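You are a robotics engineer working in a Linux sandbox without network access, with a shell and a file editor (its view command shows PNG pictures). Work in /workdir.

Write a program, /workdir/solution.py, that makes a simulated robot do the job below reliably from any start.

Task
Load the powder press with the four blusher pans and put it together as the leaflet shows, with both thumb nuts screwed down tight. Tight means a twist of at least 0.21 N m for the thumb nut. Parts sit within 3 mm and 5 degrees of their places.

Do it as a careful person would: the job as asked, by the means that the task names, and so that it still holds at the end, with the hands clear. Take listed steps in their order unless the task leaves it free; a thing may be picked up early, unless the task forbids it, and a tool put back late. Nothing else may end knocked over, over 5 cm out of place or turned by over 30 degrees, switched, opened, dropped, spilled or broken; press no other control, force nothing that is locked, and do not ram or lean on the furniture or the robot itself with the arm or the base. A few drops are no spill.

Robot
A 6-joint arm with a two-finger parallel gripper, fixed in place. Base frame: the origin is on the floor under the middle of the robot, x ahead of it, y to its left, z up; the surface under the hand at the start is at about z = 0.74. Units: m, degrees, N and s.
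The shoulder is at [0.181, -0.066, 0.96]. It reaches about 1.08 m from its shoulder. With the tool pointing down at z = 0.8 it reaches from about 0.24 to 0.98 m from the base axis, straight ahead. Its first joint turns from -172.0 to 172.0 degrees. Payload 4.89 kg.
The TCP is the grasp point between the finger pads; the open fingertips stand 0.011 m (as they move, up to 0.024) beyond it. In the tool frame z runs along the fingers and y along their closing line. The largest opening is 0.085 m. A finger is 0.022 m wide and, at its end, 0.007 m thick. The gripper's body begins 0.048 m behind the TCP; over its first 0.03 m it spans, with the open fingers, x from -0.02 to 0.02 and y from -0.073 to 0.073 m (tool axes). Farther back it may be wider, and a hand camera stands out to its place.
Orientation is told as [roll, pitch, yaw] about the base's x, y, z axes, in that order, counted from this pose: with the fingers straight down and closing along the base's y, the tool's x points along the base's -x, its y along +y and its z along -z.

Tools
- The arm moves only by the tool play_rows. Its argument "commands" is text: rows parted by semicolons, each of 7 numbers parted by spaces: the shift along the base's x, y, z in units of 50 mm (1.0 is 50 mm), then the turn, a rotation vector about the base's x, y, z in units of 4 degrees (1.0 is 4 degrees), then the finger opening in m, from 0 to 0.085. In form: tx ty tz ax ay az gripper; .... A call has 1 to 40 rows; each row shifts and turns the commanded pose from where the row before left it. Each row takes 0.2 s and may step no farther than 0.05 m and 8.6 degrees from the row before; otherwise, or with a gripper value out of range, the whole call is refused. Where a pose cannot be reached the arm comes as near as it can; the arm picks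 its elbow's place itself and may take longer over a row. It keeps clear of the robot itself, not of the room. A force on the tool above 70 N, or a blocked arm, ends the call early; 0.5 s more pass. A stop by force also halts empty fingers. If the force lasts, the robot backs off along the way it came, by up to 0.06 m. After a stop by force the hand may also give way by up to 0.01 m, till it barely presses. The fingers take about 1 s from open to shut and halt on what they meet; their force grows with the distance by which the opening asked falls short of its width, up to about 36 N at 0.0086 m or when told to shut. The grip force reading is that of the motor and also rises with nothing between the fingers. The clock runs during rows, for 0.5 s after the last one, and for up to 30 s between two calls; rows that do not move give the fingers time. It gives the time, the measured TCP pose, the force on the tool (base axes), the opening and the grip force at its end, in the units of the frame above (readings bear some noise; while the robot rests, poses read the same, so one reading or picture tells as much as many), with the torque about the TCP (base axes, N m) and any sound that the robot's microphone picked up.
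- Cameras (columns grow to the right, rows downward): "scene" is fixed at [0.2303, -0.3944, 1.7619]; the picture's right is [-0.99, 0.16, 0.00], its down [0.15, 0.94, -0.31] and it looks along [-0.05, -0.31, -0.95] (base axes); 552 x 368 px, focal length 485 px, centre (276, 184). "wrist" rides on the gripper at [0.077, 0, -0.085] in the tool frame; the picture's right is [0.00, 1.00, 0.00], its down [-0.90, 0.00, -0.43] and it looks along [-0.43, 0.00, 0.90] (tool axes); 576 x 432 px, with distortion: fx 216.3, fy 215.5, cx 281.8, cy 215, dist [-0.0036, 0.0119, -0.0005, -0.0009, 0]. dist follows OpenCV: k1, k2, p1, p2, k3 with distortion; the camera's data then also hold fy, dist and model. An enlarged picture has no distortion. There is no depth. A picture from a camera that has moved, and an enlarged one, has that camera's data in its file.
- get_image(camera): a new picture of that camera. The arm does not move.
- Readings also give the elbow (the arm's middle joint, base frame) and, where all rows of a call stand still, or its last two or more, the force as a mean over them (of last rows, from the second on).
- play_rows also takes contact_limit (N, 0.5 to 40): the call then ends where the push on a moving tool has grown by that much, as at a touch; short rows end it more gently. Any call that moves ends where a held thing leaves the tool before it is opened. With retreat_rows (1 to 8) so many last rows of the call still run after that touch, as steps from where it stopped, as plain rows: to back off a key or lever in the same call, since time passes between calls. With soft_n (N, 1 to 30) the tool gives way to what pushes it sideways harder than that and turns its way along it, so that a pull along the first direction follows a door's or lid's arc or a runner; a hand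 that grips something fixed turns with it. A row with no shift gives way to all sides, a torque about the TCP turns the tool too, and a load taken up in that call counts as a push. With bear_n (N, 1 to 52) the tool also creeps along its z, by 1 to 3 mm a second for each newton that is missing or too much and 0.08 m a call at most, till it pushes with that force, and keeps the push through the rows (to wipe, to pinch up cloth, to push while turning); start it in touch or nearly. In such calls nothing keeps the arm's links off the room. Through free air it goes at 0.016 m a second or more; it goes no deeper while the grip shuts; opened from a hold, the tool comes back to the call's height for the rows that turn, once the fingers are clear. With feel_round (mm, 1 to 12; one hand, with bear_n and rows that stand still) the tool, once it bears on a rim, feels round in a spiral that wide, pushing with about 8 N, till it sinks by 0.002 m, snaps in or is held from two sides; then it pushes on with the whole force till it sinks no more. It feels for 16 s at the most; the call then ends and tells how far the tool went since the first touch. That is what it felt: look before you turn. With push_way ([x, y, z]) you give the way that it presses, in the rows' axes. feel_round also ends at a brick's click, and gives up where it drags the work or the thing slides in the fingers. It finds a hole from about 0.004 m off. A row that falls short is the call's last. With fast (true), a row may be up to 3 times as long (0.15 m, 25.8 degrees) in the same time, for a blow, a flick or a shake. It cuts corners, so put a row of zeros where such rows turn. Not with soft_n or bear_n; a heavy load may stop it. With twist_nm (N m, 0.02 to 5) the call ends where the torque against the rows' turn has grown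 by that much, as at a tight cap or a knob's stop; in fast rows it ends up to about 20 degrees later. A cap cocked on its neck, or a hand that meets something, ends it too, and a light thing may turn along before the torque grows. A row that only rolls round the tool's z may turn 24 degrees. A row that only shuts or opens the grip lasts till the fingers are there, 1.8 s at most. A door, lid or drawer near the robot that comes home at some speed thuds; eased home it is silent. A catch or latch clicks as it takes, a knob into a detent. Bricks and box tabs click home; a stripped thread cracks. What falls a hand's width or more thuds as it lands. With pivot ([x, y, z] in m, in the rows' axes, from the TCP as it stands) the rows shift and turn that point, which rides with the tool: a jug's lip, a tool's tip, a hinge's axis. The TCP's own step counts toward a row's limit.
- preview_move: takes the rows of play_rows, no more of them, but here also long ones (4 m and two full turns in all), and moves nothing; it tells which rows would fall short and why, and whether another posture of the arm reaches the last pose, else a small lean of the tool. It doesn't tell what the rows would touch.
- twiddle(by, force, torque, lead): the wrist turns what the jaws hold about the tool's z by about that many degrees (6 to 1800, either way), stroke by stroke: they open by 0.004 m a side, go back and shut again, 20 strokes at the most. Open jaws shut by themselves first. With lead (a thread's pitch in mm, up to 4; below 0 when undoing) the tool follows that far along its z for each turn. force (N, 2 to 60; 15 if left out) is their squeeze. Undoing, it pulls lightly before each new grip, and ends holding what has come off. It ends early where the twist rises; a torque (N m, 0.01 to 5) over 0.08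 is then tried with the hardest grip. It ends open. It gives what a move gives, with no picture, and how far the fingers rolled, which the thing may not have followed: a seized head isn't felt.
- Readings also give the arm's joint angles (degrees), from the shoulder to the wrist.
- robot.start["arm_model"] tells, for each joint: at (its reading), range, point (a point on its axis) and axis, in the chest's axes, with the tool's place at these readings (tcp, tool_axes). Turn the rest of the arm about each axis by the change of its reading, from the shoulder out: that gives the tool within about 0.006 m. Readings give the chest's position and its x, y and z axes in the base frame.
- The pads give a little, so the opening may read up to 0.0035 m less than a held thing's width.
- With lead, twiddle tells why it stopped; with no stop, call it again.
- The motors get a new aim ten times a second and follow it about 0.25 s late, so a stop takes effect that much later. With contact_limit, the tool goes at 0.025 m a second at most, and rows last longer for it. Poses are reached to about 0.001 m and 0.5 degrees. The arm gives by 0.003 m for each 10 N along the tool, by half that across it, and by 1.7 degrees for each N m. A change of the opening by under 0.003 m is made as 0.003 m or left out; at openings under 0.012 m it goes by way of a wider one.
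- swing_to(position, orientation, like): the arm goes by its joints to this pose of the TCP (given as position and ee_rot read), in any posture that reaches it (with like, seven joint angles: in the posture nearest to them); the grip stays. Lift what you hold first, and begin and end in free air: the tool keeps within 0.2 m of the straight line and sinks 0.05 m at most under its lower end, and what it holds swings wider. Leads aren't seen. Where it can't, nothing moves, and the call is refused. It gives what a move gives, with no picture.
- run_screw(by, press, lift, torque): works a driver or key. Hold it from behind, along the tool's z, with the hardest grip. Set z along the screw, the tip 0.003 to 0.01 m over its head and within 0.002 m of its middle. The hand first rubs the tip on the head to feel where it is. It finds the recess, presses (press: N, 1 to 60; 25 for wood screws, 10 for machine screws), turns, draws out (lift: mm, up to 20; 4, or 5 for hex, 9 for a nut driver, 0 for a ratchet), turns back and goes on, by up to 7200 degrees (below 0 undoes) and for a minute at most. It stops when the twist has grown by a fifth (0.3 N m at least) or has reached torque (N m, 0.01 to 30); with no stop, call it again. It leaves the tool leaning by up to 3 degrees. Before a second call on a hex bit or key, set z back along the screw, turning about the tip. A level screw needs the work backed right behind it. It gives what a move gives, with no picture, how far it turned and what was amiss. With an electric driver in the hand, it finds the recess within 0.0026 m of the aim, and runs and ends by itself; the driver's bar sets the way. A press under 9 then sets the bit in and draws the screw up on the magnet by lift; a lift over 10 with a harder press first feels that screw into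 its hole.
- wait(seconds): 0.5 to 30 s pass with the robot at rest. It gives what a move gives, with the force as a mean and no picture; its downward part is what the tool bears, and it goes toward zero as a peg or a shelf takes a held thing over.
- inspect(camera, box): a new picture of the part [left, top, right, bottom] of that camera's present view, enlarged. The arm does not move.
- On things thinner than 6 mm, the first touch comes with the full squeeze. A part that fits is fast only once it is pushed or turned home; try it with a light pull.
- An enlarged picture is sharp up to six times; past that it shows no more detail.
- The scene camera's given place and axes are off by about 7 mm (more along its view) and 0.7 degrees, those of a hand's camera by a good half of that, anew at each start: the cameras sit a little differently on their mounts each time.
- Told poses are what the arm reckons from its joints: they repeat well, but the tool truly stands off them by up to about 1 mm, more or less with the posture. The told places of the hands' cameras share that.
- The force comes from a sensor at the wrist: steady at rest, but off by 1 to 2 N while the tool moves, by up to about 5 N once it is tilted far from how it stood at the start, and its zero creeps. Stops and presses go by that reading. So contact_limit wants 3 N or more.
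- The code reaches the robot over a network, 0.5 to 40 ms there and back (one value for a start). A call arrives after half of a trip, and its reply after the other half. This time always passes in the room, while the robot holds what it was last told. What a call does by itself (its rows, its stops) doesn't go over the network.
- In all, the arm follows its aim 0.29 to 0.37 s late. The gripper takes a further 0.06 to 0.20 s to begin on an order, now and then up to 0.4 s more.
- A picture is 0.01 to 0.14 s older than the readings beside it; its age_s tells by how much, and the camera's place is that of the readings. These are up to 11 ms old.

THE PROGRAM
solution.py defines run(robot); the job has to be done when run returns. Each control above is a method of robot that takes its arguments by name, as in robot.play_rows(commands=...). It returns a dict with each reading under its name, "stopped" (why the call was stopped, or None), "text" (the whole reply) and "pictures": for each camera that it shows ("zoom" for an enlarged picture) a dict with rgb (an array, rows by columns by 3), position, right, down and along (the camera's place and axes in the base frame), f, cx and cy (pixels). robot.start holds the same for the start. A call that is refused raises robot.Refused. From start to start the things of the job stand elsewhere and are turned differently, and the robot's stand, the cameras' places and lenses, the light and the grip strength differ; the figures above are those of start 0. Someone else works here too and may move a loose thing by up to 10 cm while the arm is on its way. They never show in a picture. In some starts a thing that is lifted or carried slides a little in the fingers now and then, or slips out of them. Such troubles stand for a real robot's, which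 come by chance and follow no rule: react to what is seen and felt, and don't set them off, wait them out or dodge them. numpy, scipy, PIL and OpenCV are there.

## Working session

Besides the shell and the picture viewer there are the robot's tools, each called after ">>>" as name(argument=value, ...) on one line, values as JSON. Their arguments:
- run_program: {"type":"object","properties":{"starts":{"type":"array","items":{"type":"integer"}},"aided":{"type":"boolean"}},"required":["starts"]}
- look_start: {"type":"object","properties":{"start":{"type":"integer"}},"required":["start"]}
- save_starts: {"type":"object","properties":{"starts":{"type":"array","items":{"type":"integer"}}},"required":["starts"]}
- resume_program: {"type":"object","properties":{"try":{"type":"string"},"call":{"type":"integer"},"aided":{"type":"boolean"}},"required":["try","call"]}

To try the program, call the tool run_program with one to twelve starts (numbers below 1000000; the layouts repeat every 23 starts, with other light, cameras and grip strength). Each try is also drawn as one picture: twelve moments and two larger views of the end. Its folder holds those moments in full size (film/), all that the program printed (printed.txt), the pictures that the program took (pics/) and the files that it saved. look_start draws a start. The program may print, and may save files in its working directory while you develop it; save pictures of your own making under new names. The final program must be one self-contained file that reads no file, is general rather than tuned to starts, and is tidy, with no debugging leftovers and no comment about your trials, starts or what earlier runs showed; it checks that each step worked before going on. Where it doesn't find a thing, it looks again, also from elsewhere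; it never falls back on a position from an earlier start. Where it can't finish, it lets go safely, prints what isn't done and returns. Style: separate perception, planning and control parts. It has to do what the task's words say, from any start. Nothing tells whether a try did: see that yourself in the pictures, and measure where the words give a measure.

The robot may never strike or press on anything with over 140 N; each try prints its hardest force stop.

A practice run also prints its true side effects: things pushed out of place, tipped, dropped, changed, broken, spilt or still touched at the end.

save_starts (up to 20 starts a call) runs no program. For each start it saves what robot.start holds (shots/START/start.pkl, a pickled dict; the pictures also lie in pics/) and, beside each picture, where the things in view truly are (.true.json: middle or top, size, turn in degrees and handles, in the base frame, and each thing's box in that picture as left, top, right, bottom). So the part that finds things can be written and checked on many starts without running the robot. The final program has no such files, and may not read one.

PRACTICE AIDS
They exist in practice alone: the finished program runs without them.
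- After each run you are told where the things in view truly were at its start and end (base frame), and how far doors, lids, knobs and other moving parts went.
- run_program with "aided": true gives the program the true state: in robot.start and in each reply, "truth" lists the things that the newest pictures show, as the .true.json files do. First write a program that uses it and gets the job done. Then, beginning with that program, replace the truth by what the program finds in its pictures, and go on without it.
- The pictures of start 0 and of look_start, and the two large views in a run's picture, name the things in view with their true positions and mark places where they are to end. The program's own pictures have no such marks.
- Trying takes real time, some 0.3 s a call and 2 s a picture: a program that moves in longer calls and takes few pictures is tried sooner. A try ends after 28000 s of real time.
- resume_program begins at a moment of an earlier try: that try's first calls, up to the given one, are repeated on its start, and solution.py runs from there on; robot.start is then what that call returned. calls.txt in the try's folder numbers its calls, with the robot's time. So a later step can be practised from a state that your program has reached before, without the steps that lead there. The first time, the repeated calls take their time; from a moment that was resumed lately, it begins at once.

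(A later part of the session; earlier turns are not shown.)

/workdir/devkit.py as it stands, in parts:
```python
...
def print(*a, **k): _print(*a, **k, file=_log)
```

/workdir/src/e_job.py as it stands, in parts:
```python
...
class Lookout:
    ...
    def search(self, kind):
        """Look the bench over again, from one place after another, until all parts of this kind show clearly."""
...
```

>>> run_program(starts=[139,142,143,144,146,147,148,149], aided=true)

```text
start 139: the program ran to its end; ended at 1118 s after 1007 calls; force stops 0; side effects: none; picture: runs/026_start139/film.png
truly, at the start (base frame, m): press base middle [0.33, -0.707, 0.789], turned -180.0 degrees; nest plate middle [0.555, -0.807, 0.761], turned -180.0 degrees; guide plate middle [0.105, -0.807, 0.765], turned -180.0 degrees; pressure bar middle [0.33, -0.842, 0.765], turned -180.0 degrees; blusher pan middle [0.63, -0.732, 0.764], turned -180.0 degrees; punch middle [0.213, -0.577, 0.752], turned -1.0 degrees; blusher pan middle [0.578, -0.732, 0.764], turned 180.0 degrees; punch middle [0.027, -0.616, 0.764], turned 57.0 degrees; blusher pan middle [0.526, -0.732, 0.764], turned -180.0 degrees; punch middle [0.269, -0.637, 0.764], turned -2.0 degrees; blusher pan middle [0.474, -0.732, 0.764], turned -180.0 degrees; punch middle [0.137, -0.721, 0.764], turned 163.0 degrees; stop sleeve middle [0.625, -0.615, 0.759], turned -103.0 degrees; thick washer middle [0.538, -0.657, 0.763], turned -180.0 degrees; stop sleeve middle [0.092, -0.621, 0.759], turned 5.0 degrees; thick washer middle [0.122, -0.657, 0.763], turned -180.0 degrees
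truly, at the end (base frame, m): press base middle [0.33, -0.707, 0.789], turned 180.0 degrees; nest plate middle [0.33, -0.708, 0.767], turned 180.0 degrees; guide plate middle [0.33, -0.708, 0.775], turned 180.0 degrees; pressure bar middle [0.33, -0.822, 0.761], turned 180.0 degrees; punch middle [0.312, -0.708, 0.785], turned 177.0 degrees; punch middle [0.384, -0.708, 0.785], turned 57.0 degrees; punch middle [0.276, -0.708, 0.785], turned -2.0 degrees; punch middle [0.348, -0.707, 0.785], turned 163.0 degrees; stop sleeve middle [0.418, -0.707, 0.791], turned -107.0 degrees; thick washer middle [0.538, -0.657, 0.763], turned 180.0 degrees; stop sleeve middle [0.242, -0.708, 0.791], turned 5.0 degrees; thick washer middle [0.122, -0.657, 0.763], turned 180.0 degrees; thumb nut middle [0.485, -0.652, 0.758], turned 180.0 degrees; thumb nut middle [0.356, -0.628, 0.758], turned 147.0 degrees; press kit board middle [0.33, -0.737, 0.752], turned 180.0 degrees; press leaflet middle [0.333, -0.984, 0.873], turned 180.0 degrees
left 5 calls 1007 previews 205 wall 2354 ['the part slipped out of the fingers', 'again@11', 'the part slipped out of the fingers', 'again@12', 'the arm finds no way to take the pressure bar', 'again@12', 'the arm finds no way to take the pressure bar', 'again@12', 'the arm finds no way to take the pressure bar', 'again@12', 'the arm finds no way to take the pressure bar', 'again@12', 'the arm finds no way to take the pressure bar', 'again@12', 'the arm finds no way to take the pressure bar', 'again@12', 'the arm finds no way to take the pressure bar']

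start 142: the program ran to its end; ended at 1416 s after 973 calls; force stops 0; side effects: none; picture: runs/026_start142/film.png
truly, at the start (base frame, m): press base middle [0.19, -0.646, 0.788], turned -101.0 degrees; nest plate middle [0.405, -0.807, 0.761], turned 180.0 degrees; guide plate middle [-0.045, -0.807, 0.765], turned 180.0 degrees; pressure bar middle [0.18, -0.842, 0.765], turned 180.0 degrees; blusher pan middle [0.48, -0.732, 0.764], turned -180.0 degrees; punch middle [-0.067, -0.54, 0.755], turned -81.0 degrees; blusher pan middle [0.428, -0.732, 0.764], turned 180.0 degrees; punch middle [-0.135, -0.569, 0.752], turned -179.0 degrees; blusher pan middle [0.376, -0.732, 0.764], turned 180.0 degrees; punch middle [0.087, -0.731, 0.764], turned 20.0 degrees; blusher pan middle [0.324, -0.732, 0.764], turned 180.0 degrees; punch middle [0.085, -0.679, 0.764], turned -36.0 degrees; stop sleeve middle [0.409, -0.541, 0.75], turned 114.0 degrees; thick washer middle [0.388, -0.657, 0.763], turned 180.0 degrees; stop sleeve middle [-0.139, -0.717, 0.759], turned -46.0 degrees; thick washer middle [-0.028, -0.657, 0.763], turned 180.0 degrees
truly, at the end (base frame, m): press base middle [0.17, -0.542, 0.78], turned 180.0 degrees; nest plate middle [0.17, -0.542, 0.758], turned 180.0 degrees; guide plate middle [0.17, -0.542, 0.766], turned 180.0 degrees; pressure bar middle [0.17, -0.542, 0.798], turned -180.0 degrees; punch middle [0.188, -0.542, 0.776], turned -95.0 degrees; punch middle [0.224, -0.542, 0.776], turned -92.0 degrees; punch middle [0.152, -0.542, 0.776], turned 20.0 degrees; punch middle [0.115, -0.542, 0.776], turned -36.0 degrees; stop sleeve middle [0.082, -0.541, 0.782], turned 113.0 degrees; thick washer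 middle [0.257, -0.542, 0.806], turned -179.0 degrees; stop sleeve middle [0.258, -0.542, 0.782], turned -45.0 degrees; thumb nut middle [0.082, -0.542, 0.817], turned 44.0 degrees; thumb nut middle [0.258, -0.542, 0.817], turned -76.0 degrees; press kit board middle [0.18, -0.737, 0.752], turned 180.0 degrees; press leaflet middle [0.18, -0.979, 0.873], turned -180.0 degrees
left 0 calls 973 previews 209 wall 3171 ['the part slipped out of the fingers', 'again@0', 'the part slipped out of the fingers', 'again@12']

start 143: the program ran to its end; ended at 49 s after 828 calls; force stops 0; side effects: none; picture: runs/026_start143/film.png
truly, at the start (base frame, m): press base middle [0.112, -0.63, 0.788], turned -106.0 degrees; nest plate middle [0.355, -0.807, 0.761], turned 180.0 degrees; guide plate middle [-0.095, -0.807, 0.765], turned 180.0 degrees; pressure bar middle [0.13, -0.842, 0.765], turned 180.0 degrees; blusher pan middle [0.43, -0.732, 0.764], turned 180.0 degrees; punch middle [-0.205, -0.634, 0.764], turned -9.0 degrees; blusher pan middle [0.378, -0.732, 0.764], turned 180.0 degrees; punch middle [-0.282, -0.667, 0.755], turned -89.0 degrees; blusher pan middle [0.326, -0.732, 0.764], turned 180.0 degrees; punch middle [-0.067, -0.698, 0.764], turned -83.0 degrees; blusher pan middle [0.274, -0.732, 0.764], turned 180.0 degrees; punch middle [-0.074, -0.748, 0.764], turned -10.0 degrees; stop sleeve middle [0.238, -0.619, 0.759], turned 114.0 degrees; thick washer middle [0.338, -0.657, 0.763], turned 180.0 degrees; stop sleeve middle [-0.103, -0.611, 0.759], turned 180.0 degrees; thick washer middle [-0.078, -0.657, 0.763], turned 180.0 degrees
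truly, at the end (base frame, m): press base middle [0.112, -0.63, 0.788], turned -106.0 degrees; nest plate middle [0.355, -0.807, 0.761], turned 180.0 degrees; guide plate middle [-0.095, -0.807, 0.765], turned 180.0 degrees; pressure bar middle [0.13, -0.842, 0.765], turned 180.0 degrees; blusher pan middle [0.43, -0.732, 0.764], turned 180.0 degrees; punch middle [-0.205, -0.634, 0.764], turned -9.0 degrees; blusher pan middle [0.378, -0.732, 0.764], turned 180.0 degrees; punch middle [-0.282, -0.667, 0.755], turned -89.0 degrees; blusher pan middle [0.326, -0.732, 0.764], turned 180.0 degrees; blusher pan middle [0.274, -0.732, 0.764], turned 180.0 degrees; punch middle [-0.074, -0.748, 0.764], turned -10.0 degrees; stop sleeve middle [0.238, -0.619, 0.759], turned 114.0 degrees; thick washer middle [0.338, -0.657, 0.763], turned 180.0 degrees; stop sleeve middle [-0.103, -0.611, 0.759], turned 180.0 degrees; thick washer middle [-0.078, -0.657, 0.763], turned 180.0 degrees; thumb nut middle [0.277, -0.669, 0.758], turned 175.0 degrees
left 17 calls 828 previews 817 wall 333 []

start 144: the program ran to its end; ended at 1285 s after 886 calls; force stops 1, the hardest at 70 N; side effects: none; picture: runs/026_start144/film.png
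truly, at the start (base frame, m): press base middle [0.18, -0.707, 0.789], turned 180.0 degrees; nest plate middle [0.405, -0.807, 0.761], turned 180.0 degrees; guide plate middle [-0.045, -0.807, 0.765], turned 180.0 degrees; pressure bar middle [0.18, -0.842, 0.765], turned 180.0 degrees; blusher pan middle [0.48, -0.732, 0.764], turned 180.0 degrees; punch middle [-0.058, -0.709, 0.764], turned 162.0 degrees; blusher pan middle [0.428, -0.732, 0.764], turned 180.0 degrees; punch middle [-0.09, -0.869, 0.764], turned 39.0 degrees; blusher pan middle [0.376, -0.732, 0.764], turned 180.0 degrees; punch middle [0.09, -0.629, 0.764], turned 38.0 degrees; blusher pan middle [0.324, -0.732, 0.764], turned 180.0 degrees; punch middle [0.036, -0.732, 0.764], turned 180.0 degrees; stop sleeve middle [0.442, -0.913, 0.75], turned 145.0 degrees; thick washer middle [0.388, -0.657, 0.763], turned -180.0 degrees; stop sleeve middle [-0.182, -0.77, 0.749], turned 92.0 degrees; thick washer middle [-0.028, -0.657, 0.763], turned -180.0 degrees
truly, at the end (base frame, m): press base middle [0.18, -0.707, 0.789], turned 180.0 degrees; nest plate middle [0.18, -0.708, 0.767], turned 180.0 degrees; guide plate middle [0.18, -0.708, 0.775], turned 180.0 degrees; pressure bar middle [0.18, -0.708, 0.807], turned 180.0 degrees; punch middle [0.234, -0.708, 0.785], turned 39.0 degrees; thick washer middle [0.268, -0.708, 0.815], turned -180.0 degrees; stop sleeve middle [0.268, -0.708, 0.791], turned -105.0 degrees; thumb nut middle [0.092, -0.707, 0.826], turned -54.0 degrees; thumb nut middle [0.268, -0.707, 0.826], turned 153.0 degrees; press kit board middle [0.18, -0.737, 0.752], turned 180.0 degrees; press leaflet middle [0.18, -0.979, 0.873], turned -180.0 degrees
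left 0 calls 886 previews 186 wall 3059 []

start 146: the program ran to its end; ended at 1525 s after 996 calls; force stops 0; side effects: none; picture: runs/026_start146/film.png
truly, at the start (base frame, m): press base middle [0.247, -0.682, 0.789], turned 10.0 degrees; nest plate middle [0.458, -0.854, 0.761], turned 180.0 degrees; guide plate middle [0.008, -0.852, 0.765], turned 180.0 degrees; pressure bar middle [0.233, -0.888, 0.765], turned 180.0 degrees; blusher pan middle [0.533, -0.78, 0.764], turned 180.0 degrees; punch middle [-0.151, -0.826, 0.752], turned -94.0 degrees; blusher pan middle [0.481, -0.78, 0.764], turned 180.0 degrees; punch middle [-0.074, -0.796, 0.764], turned 69.0 degrees; blusher pan middle [0.429, -0.779, 0.764], turned 180.0 degrees; punch middle [0.037, -0.777, 0.764], turned 180.0 degrees; blusher pan middle [0.377, -0.779, 0.764], turned 180.0 degrees; punch middle [0.13, -0.774, 0.764], turned 80.0 degrees; stop sleeve middle [0.459, -0.668, 0.759], turned 147.0 degrees; thick washer middle [0.442, -0.704, 0.763], turned 180.0 degrees; stop sleeve middle [0.019, -0.543, 0.75], turned 89.0 degrees; thick washer middle [0.026, -0.702, 0.763], turned 180.0 degrees
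truly, at the end (base frame, m): press base middle [0.247, -0.682, 0.789], turned 9.0 degrees; nest plate middle [0.247, -0.683, 0.767], turned -171.0 degrees; guide plate middle [0.247, -0.683, 0.775], turned -171.0 degrees; pressure bar middle [0.247, -0.683, 0.807], turned -171.0 degrees; punch middle [0.301, -0.673, 0.785], turned 70.0 degrees; blusher pan middle [0.265, -0.68, 0.768], turned 175.0 degrees; punch middle [0.265, -0.68, 0.785], turned 63.0 degrees; punch middle [0.229, -0.686, 0.785], turned 175.0 degrees; stop sleeve middle [0.334, -0.668, 0.791], turned 83.0 degrees; thick washer middle [0.333, -0.669, 0.815], turned 174.0 degrees; thumb nut middle [0.16, -0.697, 0.826], turned 135.0 degrees; thumb nut middle [0.334, -0.668, 0.826], turned 140.0 degrees; press kit board middle [0.233, -0.783, 0.752], turned 180.0 degrees; press leaflet middle [0.267, -1.03, 0.873], turned -180.0 degrees
left 0 calls 996 previews 211 wall 3521 ['the fingers missed the punch', 'again@6', 'the part slipped out of the fingers', 'again@14']

start 147: the program ran to its end; ended at 1433 s after 1077 calls; force stops 0; side effects: none; picture: runs/026_start147/film.png
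truly, at the start (base frame, m): press base middle [0.346, -0.635, 0.788], turned -47.0 degrees; nest plate middle [0.555, -0.807, 0.761], turned 180.0 degrees; guide plate middle [0.105, -0.807, 0.765], turned 180.0 degrees; pressure bar middle [0.33, -0.842, 0.765], turned 180.0 degrees; blusher pan middle [0.63, -0.732, 0.764], turned 180.0 degrees; punch middle [0.186, -0.61, 0.764], turned -168.0 degrees; blusher pan middle [0.578, -0.732, 0.764], turned 180.0 degrees; punch middle [-0.096, -0.611, 0.755], turned -25.0 degrees; blusher pan middle [0.526, -0.732, 0.764], turned 180.0 degrees; punch middle [0.134, -0.732, 0.764], turned -180.0 degrees; blusher pan middle [0.474, -0.732, 0.764], turned 180.0 degrees; punch middle [0.186, -0.732, 0.764], turned -180.0 degrees; stop sleeve middle [0.569, -0.572, 0.75], turned -53.0 degrees; thick washer middle [0.538, -0.657, 0.763], turned 180.0 degrees; stop sleeve middle [-0.014, -0.699, 0.759], turned 101.0 degrees; thick washer middle [0.122, -0.657, 0.763], turned 180.0 degrees
truly, at the end (base frame, m): press base middle [0.321, -0.703, 0.789], turned -16.0 degrees; nest plate middle [0.321, -0.703, 0.767], turned 164.0 degrees; guide plate middle [0.321, -0.703, 0.775], turned 164.0 degrees; pressure bar middle [0.321, -0.703, 0.807], turned 164.0 degrees; punch middle [0.269, -0.689, 0.785], turned -8.0 degrees; thick washer middle [0.237, -0.68, 0.815], turned 180.0 degrees; stop sleeve middle [0.236, -0.68, 0.791], turned 178.0 degrees; thumb nut middle [0.236, -0.679, 0.826], turned 56.0 degrees; thumb nut middle [0.406, -0.727, 0.826], turned 115.0 degrees; press kit board middle [0.33, -0.737, 0.752], turned -180.0 degrees; press leaflet middle [0.279, -0.984, 0.873], turned -180.0 degrees
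left 0 calls 1077 previews 227 wall 3573 ['the part slipped out of the fingers', 'again@11', 'the part slipped out of the fingers', 'again@11']

start 148: the program ran to its end; ended at 1448 s after 958 calls; force stops 0; side effects: none; picture: runs/026_start148/film.png
truly, at the start (base frame, m): press base middle [0.225, -0.665, 0.788], turned 88.0 degrees; nest plate middle [0.455, -0.807, 0.761], turned 180.0 degrees; guide plate middle [0.005, -0.807, 0.765], turned 180.0 degrees; pressure bar middle [0.23, -0.842, 0.765], turned 180.0 degrees; blusher pan middle [0.53, -0.732, 0.764], turned 180.0 degrees; punch middle [-0.106, -0.713, 0.764], turned -170.0 degrees; blusher pan middle [0.478, -0.732, 0.764], turned 180.0 degrees; punch middle [-0.016, -0.527, 0.755], turned 112.0 degrees; blusher pan middle [0.426, -0.732, 0.764], turned 180.0 degrees; punch middle [0.034, -0.732, 0.764], turned -180.0 degrees; blusher pan middle [0.374, -0.732, 0.764], turned 180.0 degrees; punch middle [0.086, -0.732, 0.764], turned -180.0 degrees; stop sleeve middle [0.532, -0.663, 0.759], turned -7.0 degrees; thick washer middle [0.438, -0.657, 0.763], turned 180.0 degrees; stop sleeve middle [-0.009, -0.58, 0.749], turned 177.0 degrees; thick washer middle [0.022, -0.657, 0.763], turned 180.0 degrees
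truly, at the end (base frame, m): press base middle [0.22, -0.542, 0.78], turned 0.0 degrees; nest plate middle [0.22, -0.542, 0.758], turned 180.0 degrees; guide plate middle [0.22, -0.542, 0.766], turned 180.0 degrees; pressure bar middle [0.22, -0.542, 0.798], turned 180.0 degrees; punch middle [0.274, -0.543, 0.776], turned -170.0 degrees; punch middle [0.201, -0.542, 0.776], turned 111.0 degrees; punch middle [0.239, -0.543, 0.776], turned -175.0 degrees; punch middle [0.165, -0.542, 0.776], turned -173.0 degrees; stop sleeve middle [0.308, -0.542, 0.782], turned -10.0 degrees; thick washer middle [0.307, -0.543, 0.806], turned 179.0 degrees; stop sleeve middle [0.131, -0.542, 0.782], turned -45.0 degrees; thumb nut middle [0.308, -0.542, 0.817], turned -49.0 degrees; thumb nut middle [0.132, -0.542, 0.817], turned -97.0 degrees; press kit board middle [0.23, -0.737, 0.752], turned -180.0 degrees; press leaflet middle [0.23, -0.979, 0.873], turned -180.0 degrees
left 0 calls 958 previews 205 wall 3236 ['the part slipped out of the fingers', 'again@12', 'the part slipped out of the fingers', 'again@12']

start 149: the program ran to its end; ended at 1499 s after 1111 calls; force stops 1, the hardest at 70 N; side effects: none; picture: runs/026_start149/film.png
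truly, at the start (base frame, m): press base middle [0.204, -0.628, 0.788], turned 60.0 degrees; nest plate middle [0.455, -0.807, 0.761], turned 180.0 degrees; guide plate middle [0.005, -0.807, 0.765], turned 180.0 degrees; pressure bar middle [0.23, -0.842, 0.765], turned 180.0 degrees; blusher pan middle [0.53, -0.732, 0.764], turned 180.0 degrees; punch middle [-0.031, -0.655, 0.764], turned -123.0 degrees; blusher pan middle [0.478, -0.732, 0.764], turned -180.0 degrees; punch middle [0.01, -0.55, 0.755], turned -27.0 degrees; blusher pan middle [0.426, -0.732, 0.764], turned 180.0 degrees; punch middle [0.043, -0.698, 0.764], turned -78.0 degrees; blusher pan middle [0.374, -0.732, 0.764], turned 180.0 degrees; punch middle [0.086, -0.732, 0.764], turned -180.0 degrees; stop sleeve middle [0.365, -0.584, 0.749], turned 3.0 degrees; thick washer middle [0.438, -0.657, 0.763], turned 180.0 degrees; stop sleeve middle [0.09, -0.581, 0.749], turned -180.0 degrees; thick washer middle [0.022, -0.657, 0.763], turned -180.0 degrees
truly, at the end (base frame, m): press base middle [0.22, -0.512, 0.78], turned 15.0 degrees; nest plate middle [0.221, -0.513, 0.758], turned -165.0 degrees; guide plate middle [0.22, -0.513, 0.766], turned -165.0 degrees; pressure bar middle [0.22, -0.512, 0.798], turned -165.0 degrees; punch middle [0.272, -0.498, 0.776], turned -123.0 degrees; punch middle [0.168, -0.527, 0.776], turned -27.0 degrees; punch middle [0.203, -0.518, 0.776], turned -78.0 degrees; punch middle [0.238, -0.508, 0.776], turned -179.0 degrees; stop sleeve middle [0.305, -0.49, 0.782], turned -165.0 degrees; thick washer middle [0.305, -0.489, 0.806], turned -180.0 degrees; stop sleeve middle [0.135, -0.536, 0.782], turned -138.0 degrees; thumb nut middle [0.305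, -0.489, 0.817], turned -68.0 degrees; thumb nut middle [0.136, -0.535, 0.817], turned 147.0 degrees; press kit board middle [0.23, -0.737, 0.752], turned -180.0 degrees; press leaflet middle [0.23, -0.979, 0.873], turned -180.0 degrees
left 0 calls 1111 previews 239 wall 3349 ['the fingers missed the punch', 'again@9', 'the part slipped out of the fingers', 'again@10', 'the part slipped out of the fingers', 'again@12', 'the part slipped out of the fingers', 'again@13']
```

```bash
cd /workdir; echo ---143; cut -c1-220 runs/026_start143/log.txt | awk '{k=$3$4$5$6$7$8$9$10; if(k!=p) print; p=k}' | head -40; tail -5 runs/026_start143/log.txt | cut -c1-250; head -30 runs/026_start143/calls.txt | cut -c1-120
```

```text
---143
    0/   0  get_bearings
    0/   2   preview: would fall short: row 1, 2, 3, 4, 5, 6, 7, 8, 9, 10, 11, 12, 13, 14, 15, 16, 17, 18 (row 1: the arm would meet the robot's body; short by 0.038 m and 4.0 degrees; another
    0/   7   travel -> no way to [  11.75 -722.57 1072.89] [-90.23   0.     0.  ]
    0/   8   preview: would fall short: row 1, 2, 3, 4, 5, 6, 7, 8, 9, 10, 11, 12, 13, 14, 15, 16, 17, 18 (row 1: the arm would meet the robot's body; short by 0.038 m and 4.0 degrees; another
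    0/  13   travel -> no way to [  11.75 -722.57 1002.89] [-90.23   0.     0.  ]
    0/  14   preview: would fall short: row 1, 2, 3, 4, 5, 6, 7, 8, 9, 10, 11, 12, 13, 14, 15, 16, 17, 18 (row 1: the arm would meet the robot's body; short by 0.038 m and 4.0 degrees; another
    0/  19   travel -> no way to [  50.75 -722.72 1072.89] [-90.23   0.     0.  ]
    0/  20   preview: would fall short: row 1, 2, 3, 4, 5, 6, 7, 8, 9, 10, 11, 12, 13, 14, 15, 16, 17, 18 (row 1: the arm would meet the robot's body; short by 0.038 m and 4.0 degrees; another
    0/  25   travel -> no way to [  50.75 -722.72 1002.89] [-90.23   0.     0.  ]
    0/  26   preview: would fall short: row 1, 2, 3, 4, 5, 6, 7, 8, 9, 10, 11, 12, 13, 14, 15, 16, 17, 18 (row 1: the arm would meet the robot's body; short by 0.038 m and 4.0 degrees; another
    0/  31   travel -> no way to [  89.75 -722.88 1072.89] [-90.23   0.     0.  ]
    0/  32   preview: would fall short: row 1, 2, 3, 4, 5, 6, 7, 8, 9, 10, 11, 12, 13, 14, 15, 16, 17, 18 (row 1: the arm would meet the robot's body; short by 0.038 m and 4.0 degrees; another
    0/  37   travel -> no way to [  89.75 -722.88 1002.89] [-90.23   0.     0.  ]
    0/  38   preview: would fall short: row 1, 2, 3, 4, 5, 6, 7, 8, 9, 10, 11, 12, 13, 14, 15, 16, 17, 18 (row 1: the arm would meet the robot's body; short by 0.038 m and 4.0 degrees; another
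    0/  43   travel -> no way to [ 141.75 -723.09 1072.89] [-90.23   0.     0.  ]
    0/  44   preview: would fall short: row 1, 2, 3, 4, 5, 6, 7, 8, 9, 10, 11, 12, 13, 14, 15, 16, 17, 18 (row 1: the arm would meet the robot's body; short by 0.038 m and 4.0 degrees; another
    0/  49   travel -> no way to [ 141.75 -723.09 1002.89] [-90.23   0.     0.  ]
    0/  49   go -> NO GOAL
    0/  50   preview: would fall short: row 1, 2, 3, 4, 5, 6, 7, 8, 9, 10, 11, 12, 13, 14, 15, 16, 17, 18 (row 1: the arm would meet the robot's body; short by 0.038 m and 4.0 degrees; another
    0/  55   travel -> no way to [ 271.75 -723.6  1072.89] [-90.23   0.     0.  ]
    0/  56   preview: would fall short: row 1, 2, 3, 4, 5, 6, 7, 8, 9, 10, 11, 12, 13, 14, 15, 16, 17, 18 (row 1: the arm would meet the robot's body; short by 0.038 m and 4.0 degrees; another
    0/  61   travel -> no way to [ 271.75 -723.6  1002.89] [-90.23   0.     0.  ]
    0/  62   preview: would fall short: row 1, 2, 3, 4, 5, 6, 7, 8, 9, 10, 11, 12, 13, 14, 15, 16, 17, 18 (row 1: the arm would meet the robot's body; short by 0.038 m and 4.0 degrees; another
    0/  67   travel -> no way to [ 232.75 -723.45 1072.89] [-90.23   0.     0.  ]
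    0/  68   preview: would fall short: row 1, 2, 3, 4, 5, 6, 7, 8, 9, 10, 11, 12, 13, 14, 15, 16, 17, 18 (row 1: the arm would meet the robot's body; short by 0.038 m and 4.0 degrees; another
    0/  73   travel -> no way to [ 232.75 -723.45 1002.89] [-90.23   0.     0.  ]
    0/  74   preview: would fall short: row 1, 2, 3, 4, 5, 6, 7, 8, 9, 10, 11, 12, 13, 14, 15, 16, 17, 18 (row 1: the arm would meet the robot's body; short by 0.038 m and 4.0 degrees; another
    0/  79   travel -> no way to [ 193.75 -723.29 1072.89] [-90.23   0.     0.  ]
    0/  80   preview: would fall short: row 1, 2, 3, 4, 5, 6, 7, 8, 9, 10, 11, 12, 13, 14, 15, 16, 17, 18 (row 1: the arm would meet the robot's body; short by 0.038 m and 4.0 degrees; another
    0/  85   travel -> no way to [ 193.75 -723.29 1002.89] [-90.23   0.     0.  ]
    0/  86   preview: would fall short: row 1, 2, 3, 4, 5, 6, 7, 8, 9, 10, 11, 12, 13, 14, 15, 16, 17, 18 (row 1: the arm would meet the robot's body; short by 0.038 m and 4.0 degrees; another
    0/  91   travel -> no way to [ 141.75 -723.09 1072.89] [-90.23   0.     0.  ]
    0/  92   preview: would fall short: row 1, 2, 3, 4, 5, 6, 7, 8, 9, 10, 11, 12, 13, 14, 15, 16, 17, 18 (row 1: the arm would meet the robot's body; short by 0.038 m and 4.0 degrees; another
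    0/  97   travel -> no way to [ 141.75 -723.09 1002.89] [-90.23   0.     0.  ]
    0/  97   go -> NO GOAL
    0/  97   !! TROUBLE in get_bearings Trouble('no place to look from was in reach')
    0/  97  free_hand
    0/  98   preview: would fall short: row 1 (row 1: joint 3 at its end (1 is at the shoulder); short by 0.021 m and 0.0 degrees; no clear posture reaches the last pose from here)
    6/ 101  get_bearings
    6/ 103   preview: would fall short: row 7, 8, 9, 10, 11, 12, 13, 14, 15, 16, 17, 18 (row 7: joint 3 at its end (1 is at the shoulder); short by 0.012 m and 7.0 degrees; another posture of 
    6/ 823   preview: would fall short: row 7, 8, 9, 10, 11, 12, 13 (row 7: joint 3 at its end (1 is at the shoulder); short by 0.03 m and 3.0 degrees; another posture of the arm reaches the l
    6/ 824   preview: would fall short: row 20, 21, 22, 23, 24 (row 20: joint 3 at its end (1 is at the shoulder); short by 0.01 m and 0.0 degrees; another posture of the arm reaches the last 
    6/ 825   preview: would fall short: row 20, 21, 22, 23, 24 (row 20: joint 3 at its end (1 is at the shoulder); short by 0.01 m and 0.0 degrees; another posture of the arm reaches the last 
    6/ 825   travel -> no way to [ 141.64 -743.08  992.85] [-0.22  0.    0.  ]
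wall 333.4544870853424 49.4
1 0.0 s get_image
2 0.4 s preview_move
3 0.4 s preview_move
4 0.5 s preview_move
5 0.5 s preview_move
6 0.6 s preview_move
7 0.6 s preview_move
8 0.7 s preview_move
9 0.7 s preview_move
10 0.8 s preview_move
11 0.8 s preview_move
12 0.9 s preview_move
13 0.9 s preview_move
14 1.0 s preview_move
15 1.0 s preview_move
16 1.1 s preview_move
17 1.1 s preview_move
18 1.2 s preview_move
19 1.2 s preview_move
20 1.3 s preview_move
21 1.3 s preview_move
22 1.4 s preview_move
23 1.4 s preview_move
24 1.5 s preview_move
25 1.6 s preview_move
26 1.6 s preview_move
27 1.6 s preview_move
28 1.7 s preview_move
29 1.7 s preview_move
30 1.8 s preview_move
```

```bash
cd /workdir; echo ---139; awk '/STEP 12/{f=1} f' runs/026_start139/log.txt | cut -c1-200 | head -60; echo; grep -n "##" runs/026_start144/log.txt runs/026_start149/log.txt | cut -c1-420
```

```text
---139
  613/ 592  === STEP 12 pressure bar  wall 1412 cpu 175
  613/ 592  take <pressure bar [ 329.56 -841.96  764.79] tilt 1.4 yaw -0.3 s 0.68 err [-0.44  0.04 -0.21] -0.3> (0, 0, 50)
  613/ 593   choose_grip -> Grip([ 329.54 -842.47  785.78] [-0.29 -0.06  1.39] rest False open 40 cost 0.0)
  616/ 596   refind -> True <pressure bar [ 330.23 -842.09  764.69] tilt 1.2 yaw -0.2 s 0.70 err [ 0.23 -0.09 -0.31] -0.2>
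  616/ 597   choose_grip -> Grip([ 330.37 -842.52  785.68] [-0.22  0.38  1.16] rest False open 40 cost 0.0)
  618/ 600   refind -> True <pressure bar [ 330.17 -842.14  764.92] tilt 0.0 yaw -0.2 s 0.70 err [ 0.17 -0.14 -0.08] -0.2>
  623/ 603   creep -> touched False miss [ 0.69 -0.54  0.18] F [ 0.4 -0.3 -0.3]
  626/ 607   check_hand -> in hand [ 0.78 -0.22 22.34] swing 1.2 w 25.9 <pressure bar [ 329.99 -842.55  788.47] tilt 0.5 yaw -0.5 s 0.85 err [-0.01 -0.55 -1.53] -0.5>
  626/ 607  bring_plate (0, 0, 50)
  628/ 610   ##  play_rows stopped in row 4: the held thing left the tool; the commanded pose is now the measured one | t: 628.5 position: [0.3306, -0.7732, 0.882] ee_rot: [1.0, 0.0, 0.1] contact_forc
  628/ 610   !! TROUBLE in travel Trouble('the part slipped out of the fingers')
  628/ 610  free_hand
  630/ 612  === STEP 12 pressure bar AGAIN wall 1444 cpu 176
  640/ 640  finish pressure bar (0, 0, 50)
  665/ 646   press_in -> <press base [ 330.15 -707.44  756.56] tilt 0.0 yaw -0.2 s 0.00 err [ 0.15 -0.44 -0.44] -0.2>
  665/ 646   inspect_seat -> None None press <press base [ 330.15 -707.44  756.56] tilt 0.0 yaw -0.2 s 0.00 err [ 0.15 -0.44 -0.44] -0.2>
  665/ 646  finish -> False
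  665/ 646  search pressure bar
  672/ 664  search -> 
                <press base [ 330.15 -707.44  756.56] tilt 0.0 yaw -0.2 s 0.77 err [ 0.15 -0.44 -0.44] -0.2>
                <pressure bar [ 329.48 -821.83  760.44] tilt 26.1 yaw -0.3 s 0.69 err [-0.52  0.17 -0.56] -0.3>
                <thick washer [ 538.53 -657.95  762.44] tilt 0.4 yaw 0.0 s 0.69 err [ 0.53 -0.95 -0.56]>
                <thick washer [ 122.06 -656.59  762.29] tilt 0.4 yaw -0.0 s 0.69 err [ 0.06  0.41 -0.71]>
                <thumb nut [ 485.24 -652.95  757.83] tilt 1.1 yaw 0.0 s 0.71>
                <thumb nut [ 356.37 -628.62  758.02] tilt 0.4 yaw -0.0 s 0.66>
  672/ 664  take <pressure bar [ 329.48 -821.83  760.44] tilt 26.1 yaw -0.3 s 0.69 err [-0.52  0.17 -0.56] -0.3> (0, 0, 50)
  672/ 664   choose_grip -> None
  706/ 667   refind -> True <pressure bar [ 331.34 -821.81  757.8 ] tilt 27.4 yaw -0.2 s 0.76 err [ 1.34  0.19 -3.2 ] -0.2>
  706/ 667   choose_grip -> None
  706/ 667   !! TROUBLE in line_up Trouble('the arm finds no way to take the pressure bar')
  706/ 667  free_hand
  708/ 669  === STEP 12 pressure bar AGAIN wall 1623 cpu 232
  715/ 696  finish pressure bar (0, 0, 50)
  735/ 702   press_in -> <press base [ 329.95 -707.5   756.55] tilt 0.0 yaw -0.2 s 0.00 err [-0.05 -0.5  -0.45] -0.2>
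  735/ 702   inspect_seat -> None None press <press base [ 329.95 -707.5   756.55] tilt 0.0 yaw -0.2 s 0.00 err [-0.05 -0.5  -0.45] -0.2>
  735/ 702  finish -> False
  735/ 702  search pressure bar
  742/ 720  search -> 
                <press base [ 329.95 -707.5   756.55] tilt 0.0 yaw -0.2 s 0.77 err [-0.05 -0.5  -0.45] -0.2>
                <pressure bar [ 329.38 -821.61  760.64] tilt 26.0 yaw -0.2 s 0.68 err [-0.62  0.39 -0.36] -0.2>
                <thick washer [ 538.39 -657.82  762.54] tilt 0.3 yaw 0.0 s 0.70 err [ 0.39 -0.82 -0.46]>
                <thick washer [ 122.   -656.43  762.36] tilt 0.2 yaw 0.0 s 0.68 err [ 0.    0.57 -0.64]>
                <thumb nut [ 485.14 -652.81  757.92] tilt 1.2 yaw -0.0 s 0.70>
                <thumb nut [ 356.28 -628.45  758.14] tilt 0.2 yaw 0.0 s 0.67>
  742/ 720  take <pressure bar [ 329.38 -821.61  760.64] tilt 26.0 yaw -0.2 s 0.68 err [-0.62  0.39 -0.36] -0.2> (0, 0, 50)
  742/ 720   choose_grip -> None
  776/ 723   refind -> True <pressure bar [ 331.48 -821.49  757.82] tilt 27.4 yaw -0.2 s 0.76 err [ 1.48  0.51 -3.18] -0.2>
  776/ 723   choose_grip -> None
  776/ 723   !! TROUBLE in line_up Trouble('the arm finds no way to take the pressure bar')
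  776/ 723  free_hand
  778/ 725  === STEP 12 pressure bar AGAIN wall 1753 cpu 284
  785/ 752  finish pressure bar (0, 0, 50)
  805/ 758   press_in -> <press base [ 330.02 -707.44  756.15] tilt 0.0 yaw -0.2 s 0.00 err [ 0.02 -0.44 -0.85] -0.2>
  805/ 758   inspect_seat -> None None press <press base [ 330.02 -707.44  756.15] tilt 0.0 yaw -0.2 s 0.00 err [ 0.02 -0.44 -0.85] -0.2>
  805/ 758  finish -> False
  805/ 758  search pressure bar
  813/ 776  search -> 
                <press base [ 330.02 -707.44  756.15] tilt 0.0 yaw -0.2 s 0.77 err [ 0.02 -0.44 -0.85] -0.2>
                <pressure bar [ 329.55 -821.77  760.51] tilt 26.5 yaw -0.3 s 0.63 err [-0.45  0.23 -0.49] -0.3>
                <thick washer [ 122.03 -656.5   762.04] tilt 0.3 yaw 0.0 s 0.68 err [ 0.03  0.5  -0.96]>

runs/026_start144/log.txt:51:  120/  99   ##  play_rows stopped in row 10: the force on the tool passed its limit at 70 N (the readings are from after the stop); the commanded pose is now the measured one | t: 119.8 position: [0.1805, -0.7082, 0.7868] ee_rot: [0.3, 0.0, -0.2] contact_force: [0.0, -0.4, 0.0] torque: [0.03, 0.01, 0.0] width: 0.0518 grip_force: 39.6 joint angles: [-91.1, 43.9, 0.0, 83.2, 126.8, 90.0, -9
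runs/026_start149/log.txt:59:  147/ 117   ##  play_rows stopped in row 10: the force on the tool passed its limit at 70 N (the readings are from after the stop); the commanded pose is now the measured one | t: 147.1 position: [0.2207, -0.5129, 0.7767] ee_rot: [-0.1, -0.3, 15.1] contact_force: [-0.2, -0.1, 1.9] torque: [0.05, 0.02, 0.0] width: 0.0521 grip_force: 35.5 joint angles: [-87.2, 27.1, 0.0, 117.6, 144.7, 89.7
runs/026_start149/log.txt:259:  532/ 537   ##  play_rows stopped in row 2: the held thing left the tool; the commanded pose is now the measured one | t: 532.2 position: [0.0903, -0.5979, 0.7905] ee_rot: [-0.1, 49.9, -89.8] contact_force: [-2.0, -1.4, -1.3] torque: [0.25, -0.18, -0.14] width: 0.0108 grip_force: 0.1 joint angles: [-97.6, 56.6, 0.0, 59.4, 66.4, 96.0, -5.0] elbow: [0.02, -0.3519, 1.194] joints allow a tu
runs/026_start149/log.txt:345:  744/ 738   ##  play_rows stopped in row 4: the held thing left the tool; the commanded pose is now the measured one | t: 744.4 position: [0.234, -0.703, 0.845] ee_rot: [-0.1, -0.2, 8.0] contact_force: [-0.4, 0.3, 1.0] torque: [-0.03, -0.06, 0.0] width: 0.0163 grip_force: 0.1 joint angles: [-86.8, 40.0, 0.0, 80.4, 120.5, 89.8, -94.8] elbow: [0.082, -0.272, 1.2861] joints allow a turn ab
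runs/026_start149/log.txt:392:  858/ 846   ##  play_rows stopped in row 2: the held thing left the tool; the commanded pose is now the measured one | t: 857.6 position: [0.0232, -0.6565, 0.8104] ee_rot: [0.0, 0.2, -165.4] contact_force: [-0.1, 0.4, 0.3] torque: [-0.05, -0.01, 0.0] width: 0.0116 grip_force: 0.0 joint angles: [-105.0, 35.4, 0.0, 95.1, 130.3, 89.9, 60.4] elbow: [0.0029, -0.2392, 1.307] joints allow a tu
```

```bash
cd /workdir; sed -n 36,56p runs/026_start144/log.txt | cut -c1-210; sed -n 51p runs/026_start144/log.txt | cut -c380-; echo; sed -n 50,62p runs/026_start149/log.txt | cut -c1-210; echo; grep -l "limit at 70" runs/0[12]*/log.txt; grep -h "limit at 70" runs/02*/log.txt | cut -c1-260
```

```text
  101/  77   creep -> touched False miss [-0.44 -0.21  0.4 ] F [0.  0.2 0.4]
  103/  79   creep -> touched False miss [-0.24 -0.11 -0.3 ] F [-0.3 -0.2  0. ]
  106/  83   check_hand -> in hand [-0.   -0.28 17.54] swing 0.2 w 51.8 <nest plate [ 405.37 -807.65  786.36] tilt 0.1 yaw 0.3 s 0.63 err [ 0.37 -0.65 -0.64] 0.3>
  106/  83  bring_plate (0, 0, 10)
  109/  87   press_in -> <press base [ 180.02 -707.41  757.09] tilt 0.0 yaw -0.0 s 0.00 err [ 0.02 -0.41  0.09] -0.0>
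  111/  90   check_hand -> in hand [ 0.05 -0.21 17.45] swing 0.3 w 51.8 <nest plate [ 180.75 -707.59  846.25] tilt 0.2 yaw -0.1 s 0.66 err [-0.25 -0.59 -0.75] -0.1>
  111/  90  lower_plate (0, 0, 10)
  112/  91   creep -> touched False miss [ 0.43 -0.15 -0.01] F [-0.4 -0.1 -0.4]
  112/  92   check_hand -> in hand [ 0.01 -0.21 17.46] swing 0.3 w 51.8 <nest plate [ 180.89 -707.78  835.04] tilt 0.2 yaw -0.1 s 0.66 err [-0.11 -0.78  0.04] -0.1>
  114/  93   creep -> touched False miss [ 0.49  0.06 -0.02] F [ 0.2 -0.1 -0.7]
  114/  94   check_hand -> in hand [ 0.01 -0.21 17.41] swing 0.4 w 51.8 <nest plate [ 180.89 -707.59  827.09] tilt 0.2 yaw -0.0 s 0.65 err [-0.11 -0.59  0.09] -0.0>
  115/  95   creep -> touched False miss [ 0.47 -0.03 -0.07] F [-0.3 -0.1 -0.3]
  115/  96   check_hand -> in hand [-0.06 -0.22 17.51] swing 0.4 w 51.8 <nest plate [ 180.96 -707.69  809.89] tilt 0.1 yaw -0.1 s 0.62 err [-0.04 -0.69 -0.11] -0.1>
  117/  97   creep -> touched False miss [0.25 0.07 0.03] F [-0.9  0.1  0. ]
  117/  98   check_hand -> in hand [-0.03 -0.18 17.5 ] swing 0.4 w 51.8 <nest plate [ 180.63 -707.56  802.1 ] tilt 0.2 yaw -0.1 s 0.59 err [ 0.63 -0.56  0.1 ] -0.1>
  120/  99   ##  play_rows stopped in row 10: the force on the tool passed its limit at 70 N (the readings are from after the stop); the commanded pose is now the measured one | t: 119.8 position: [0.1805, -0.7
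  120/  99   creep -> touched True miss [ 0.1  -0.6   3.74] F [ 0.  -0.4  0. ]
  123/ 101  finish nest plate (0, 0, 10)
  128/ 108   press_in -> <press base [ 180.44 -707.71  756.83] tilt 0.0 yaw 0.0 s 0.00 err [ 0.44 -0.71 -0.17] 0.0>
  128/ 108   inspect_seat -> <nest plate [ 180.3  -707.78  766.72] tilt 0.5 yaw 0.1 s 0.69 err [ 0.3   0.22 -0.28] 0.1> [-0.02 -0.   -0.03] press <press base [ 180.32 -707.77  756.75] tilt 0.0 yaw 0.0 s 0.00 er
  128/ 108  finish -> True
.8, 90.0, -90.9] elbow: [0.061, -0.295, 1.2658] joints allow a turn about the tool's z of: [260.0, -80.0] chest position: [0.0001, 0.0001, 0.96] chest axes: [[1.0, 0.0, 0.0], [0.0, 1.0, -0.0001], [0.0, 0.0001, 1.0]] sto

  138/ 108  lower_plate (0, 0, 10)
  139/ 109   creep -> touched False miss [ 0.19 -0.52  0.35] F [-0.4  0.2  0. ]
  139/ 110   check_hand -> in hand [-0.36 -0.05 18.13] swing 0.5 w 52.1 <nest plate [ 221.26 -512.96  825.67] tilt 0.2 yaw 15.1 s 0.68 err [ 0.26  0.04 -0.33] 0.1>
  141/ 111   creep -> touched False miss [-0.02 -0.71 -0.03] F [-0.4 -0.2  0.1]
  141/ 112   check_hand -> in hand [-0.36 -0.05 18.14] swing 0.5 w 52.1 <nest plate [ 221.06 -513.16  817.26] tilt 0.2 yaw 15.1 s 0.68 err [ 0.06 -0.16 -0.74] 0.1>
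  142/ 113   creep -> touched False miss [-0.01 -0.41  0.36] F [ 0.   0.  -0.3]
  142/ 114   check_hand -> in hand [-0.29 -0.05 18.  ] swing 0.5 w 52.1 <nest plate [ 220.99 -512.88  800.8 ] tilt 0.2 yaw 15.1 s 0.64 err [-0.01  0.12 -0.2 ] 0.1>
  144/ 115   creep -> touched False miss [-0.09 -0.55  0.09] F [ 0.  -0.3  0. ]
  144/ 116   check_hand -> in hand [-0.28 -0.02 17.92] swing 0.5 w 52.1 <nest plate [ 220.97 -512.96  792.48] tilt 0.2 yaw 15.1 s 0.64 err [-0.03  0.04 -0.52] 0.1>
  147/ 117   ##  play_rows stopped in row 10: the force on the tool passed its limit at 70 N (the readings are from after the stop); the commanded pose is now the measured one | t: 147.1 position: [0.2207, -0.5
  147/ 117   creep -> touched True miss [-0.   -0.43  2.98] F [-0.2 -0.1  1.9]
  150/ 119  finish nest plate (0, 0, 10)
  155/ 126   press_in -> <press base [ 221.12 -512.37  747.46] tilt 0.0 yaw 15.3 s 0.00 err [ 1.12 -0.37 -0.54] 0.3>

runs/026_start144/log.txt
runs/026_start149/log.txt
  120/  99   ##  play_rows stopped in row 10: the force on the tool passed its limit at 70 N (the readings are from after the stop); the commanded pose is now the measured one | t: 119.8 position: [0.1805, -0.7082, 0.7868] ee_rot: [0.3, 0.0, -0.2] contact_forc
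  147/ 117   ##  play_rows stopped in row 10: the force on the tool passed its limit at 70 N (the readings are from after the stop); the commanded pose is now the measured one | t: 147.1 position: [0.2207, -0.5129, 0.7767] ee_rot: [-0.1, -0.3, 15.1] contact_fo
```

```bash
cd /workdir; python3 - <<'EOF'
import glob,re,collections
C=collections.Counter()
for f in sorted(glob.glob('runs/0[12]*/log.txt')):
    run=f.split('/')[1]
    if run[:3] in ('022','024','025'): continue
    step='';last=''
    for l in open(f):
        m=re.search(r'=== STEP (\d+) ([a-z ]+)',l)
        if m: step=m.group(1)+' '+m.group(2).strip()
        m=re.match(r'\s*(\d+)/\s*(\d+)\s+(take|set_down|insert|bring_plate|lower_plate|free_hand|finish)',l)
        if m: last=m.group(3)
        if 'left the tool' in l:
            print(run,step,last,re.search(r'row \d+',l).group(0) if 'row' in l else '',re.search(r'position: (\[.*?\])',l).group(1), l[:6]); C[step.split(' ',1)[1]]+=1
print(C)
EOF
python3 - <<'EOF'
import pickle,glob,numpy as np
for f in sorted(glob.glob('/workdir/runs/02[36]*/log.txt')):
    pass
EOF
ls shots | head -50; head -c 1500 runs/026_start143/printed.txt
```

```text
021_start103 10 stop sleeve  wall set_down row 13 [0.1814, -0.6344, 0.8104]   482/
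021_start103 14 thick washer  wall take row 2 [0.4384, -0.6576, 0.8094]   824/
021_start103 14 thick washer insert row 1 [0.438, -0.6582, 0.8098]   892/
021_start103 16 thumb nut  wall insert row 1 [0.3508, -0.6731, 0.8142]  1288/
021_start93 0 nest plate finish row 2 [0.2716, -0.7026, 0.8204]   157/
021_start93 0 nest plate finish row 1 [0.257, -0.714, 0.8363]   236/
021_start94 4 blusher pan  wall insert row 6 [0.2812, -0.7577, 0.8885]   236/
021_start96  set_down row 9 [0.1733, -0.5597, 0.8442]    91/
0
1
10
11
2
3
4
5
6
7
8
9
left 17 calls 828 previews 817 wall 333 []Traceback (most recent call last):
  File "<stdin>", line 13, in <module>
IndexError: list index out of range
```

```bash
cd /workdir; python3 - <<'EOF'
import glob,re,collections
C=collections.Counter()
for f in sorted(glob.glob('runs/0[12]*/log.txt')):
    run=f.split('/')[1]
    if run[:3] in ('022','024','025'): continue
    step='- base';last=''
    for l in open(f):
        m=re.search(r'=== STEP (\d+) (\w+ ?\w*)',l)
        if m: step=m.group(1)+' '+m.group(2).strip()
        m=re.match(r'\s*(\d+)/\s*(\d+)\s+(take|set_down|insert|bring_plate|lower_plate|free_hand|finish)',l)
        if m: last=m.group(3)
        if 'left the tool' in l:
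            if run[:3]>'022': print(run,step,last,re.search(r'row \d+',l).group(0) if 'row' in l else '',re.search(r'position: (\[.*?\])',l).group(1), l[:6])
            C[step.split(' ',1)[1]]+=1
print(C)
EOF
grep -n "preview" runs/026_start143/log.txt | sed -n '1p;17,22p' | cut -c1-260; sed -n 1,3p runs/026_start143/calls.txt; ls runs/026_start143 runs/026_start143/film | head -40
```

```text
026_start139 11 stop sleeve take row 2 [0.6248, -0.6149, 0.8067]   509/
026_start139 12 pressure bar bring_plate row 4 [0.3306, -0.7732, 0.882]   628/
026_start142 0 nest plate bring_plate row 8 [0.1692, -0.6068, 0.8647]   145/
026_start142 12 pressure bar take row 2 [0.1798, -0.8416, 0.8111]   706/
026_start146 14 thick washer insert row 2 [0.0245, -0.7023, 0.888]   860/
026_start147 11 stop sleeve insert row 6 [0.2231, -0.6811, 0.8735]   517/
026_start147 11 stop sleeve insert row 2 [0.3619, -0.6442, 0.8563]   634/
026_start148 12 pressure bar bring_plate row 5 [0.2215, -0.6502, 0.8614]   616/
026_start148 12 pressure bar take row 2 [0.2267, -0.7504, 0.8016]   716/
026_start149 10 stop sleeve take row 2 [0.0903, -0.5979, 0.7905]   532/
026_start149 12 pressure bar bring_plate row 4 [0.234, -0.703, 0.845]   744/
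026_start149 13 thick washer take row 2 [0.0232, -0.6565, 0.8104]   858/
Counter({'stop sleeve': 6, 'pressure bar': 5, 'thick washer': 4, 'nest plate': 3, 'thumb nut': 1, 'blusher pan': 1, 'base': 1})
2:    0/   2   preview: would fall short: row 1, 2, 3, 4, 5, 6, 7, 8, 9, 10, 11, 12, 13, 14, 15, 16, 17, 18 (row 1: the arm would meet the robot's body; short by 0.038 m and 4.0 degrees; another
20:    0/  18   preview: would fall short: row 1, 2, 3, 4, 5, 6, 7, 8, 9, 10, 11, 12, 13, 14, 15, 16, 17, 18, 19, 20, 21, 22, 23, 24, 25, 26, 27, 28, 29, 30, 31, 32, 33, 34, 35 (row 1: the arm wo
21:    0/  19   preview: would fall short: row 1, 2, 3, 4, 5, 6, 7, 8, 9, 10, 11, 12, 13, 14, 15, 16, 17, 18, 19, 20, 21, 22, 23, 24, 25, 26, 27, 28, 29, 30, 31, 32, 33, 34, 35 (row 1: the arm wo
23:    0/  20   preview: would fall short: row 1, 2, 3, 4, 5, 6, 7, 8, 9, 10, 11, 12, 13, 14, 15, 16, 17, 18 (row 1: the arm would meet the robot's body; short by 0.038 m and 4.0 degrees; another
24:    0/  21   preview: would fall short: row 1, 2, 3, 4, 5, 6, 7, 8, 9, 10, 11, 12, 13, 14, 15, 16, 17, 18 (row 1: the arm would meet the robot's body; short by 0.038 m and 4.0 degrees; another
25:    0/  22   preview: would fall short: row 1, 2, 3, 4, 5, 6, 7, 8, 9, 10, 11, 12, 13, 14, 15, 16, 17, 18 (row 1: the arm would meet the robot's body; short by 0.038 m and 4.0 degrees; another
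26:    0/  23   preview: would fall short: row 1, 2, 3, 4, 5, 6, 7, 8, 9, 10, 11, 12, 13, 14, 15, 16, 17, 18 (row 1: the arm would meet the robot's body; short by 0.038 m and 4.0 degrees; another
1 0.0 s get_image
2 0.4 s preview_move
3 0.4 s preview_move
runs/026_start143:
calls.txt
film
film.png
log.txt
pics
printed.txt
shots.pkl
solution.py
state.pkl

runs/026_start143/film:
00_0s.png
01_5s.png
02_6s.png
03_12s.png
04_17s.png
05_22s.png
06_27s.png
07_28s.png
08_33s.png
09_39s.png
10_44s.png
11_49s.png
```

>>> save_starts(starts=[143,161,162,163,164,165,166,167,168,169,170,171,172,184,185,186,187,188,189,190])

```text
shots/143: start.pkl, pics/000_scene.true.json, pics/000_wrist.true.json
shots/161: start.pkl, pics/000_scene.true.json, pics/000_wrist.true.json
shots/162: start.pkl, pics/000_scene.true.json, pics/000_wrist.true.json
shots/163: start.pkl, pics/000_scene.true.json, pics/000_wrist.true.json
shots/164: start.pkl, pics/000_scene.true.json, pics/000_wrist.true.json
shots/165: start.pkl, pics/000_scene.true.json, pics/000_wrist.true.json
shots/166: start.pkl, pics/000_scene.true.json, pics/000_wrist.true.json
shots/167: start.pkl, pics/000_scene.true.json, pics/000_wrist.true.json
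shots/168: start.pkl, pics/000_scene.true.json, pics/000_wrist.true.json
shots/169: start.pkl, pics/000_scene.true.json, pics/000_wrist.true.json
shots/170: start.pkl, pics/000_scene.true.json, pics/000_wrist.true.json
shots/171: start.pkl, pics/000_scene.true.json, pics/000_wrist.true.json
shots/172: start.pkl, pics/000_scene.true.json, pics/000_wrist.true.json
shots/184: start.pkl, pics/000_scene.true.json, pics/000_wrist.true.json
shots/185: start.pkl, pics/000_scene.true.json, pics/000_wrist.true.json
shots/186: start.pkl, pics/000_scene.true.json, pics/000_wrist.true.json
shots/187: start.pkl, pics/000_scene.true.json, pics/000_wrist.true.json
shots/188: start.pkl, pics/000_scene.true.json, pics/000_wrist.true.json
shots/189: start.pkl, pics/000_scene.true.json, pics/000_wrist.true.json
shots/190: start.pkl, pics/000_scene.true.json, pics/000_wrist.true.json
```

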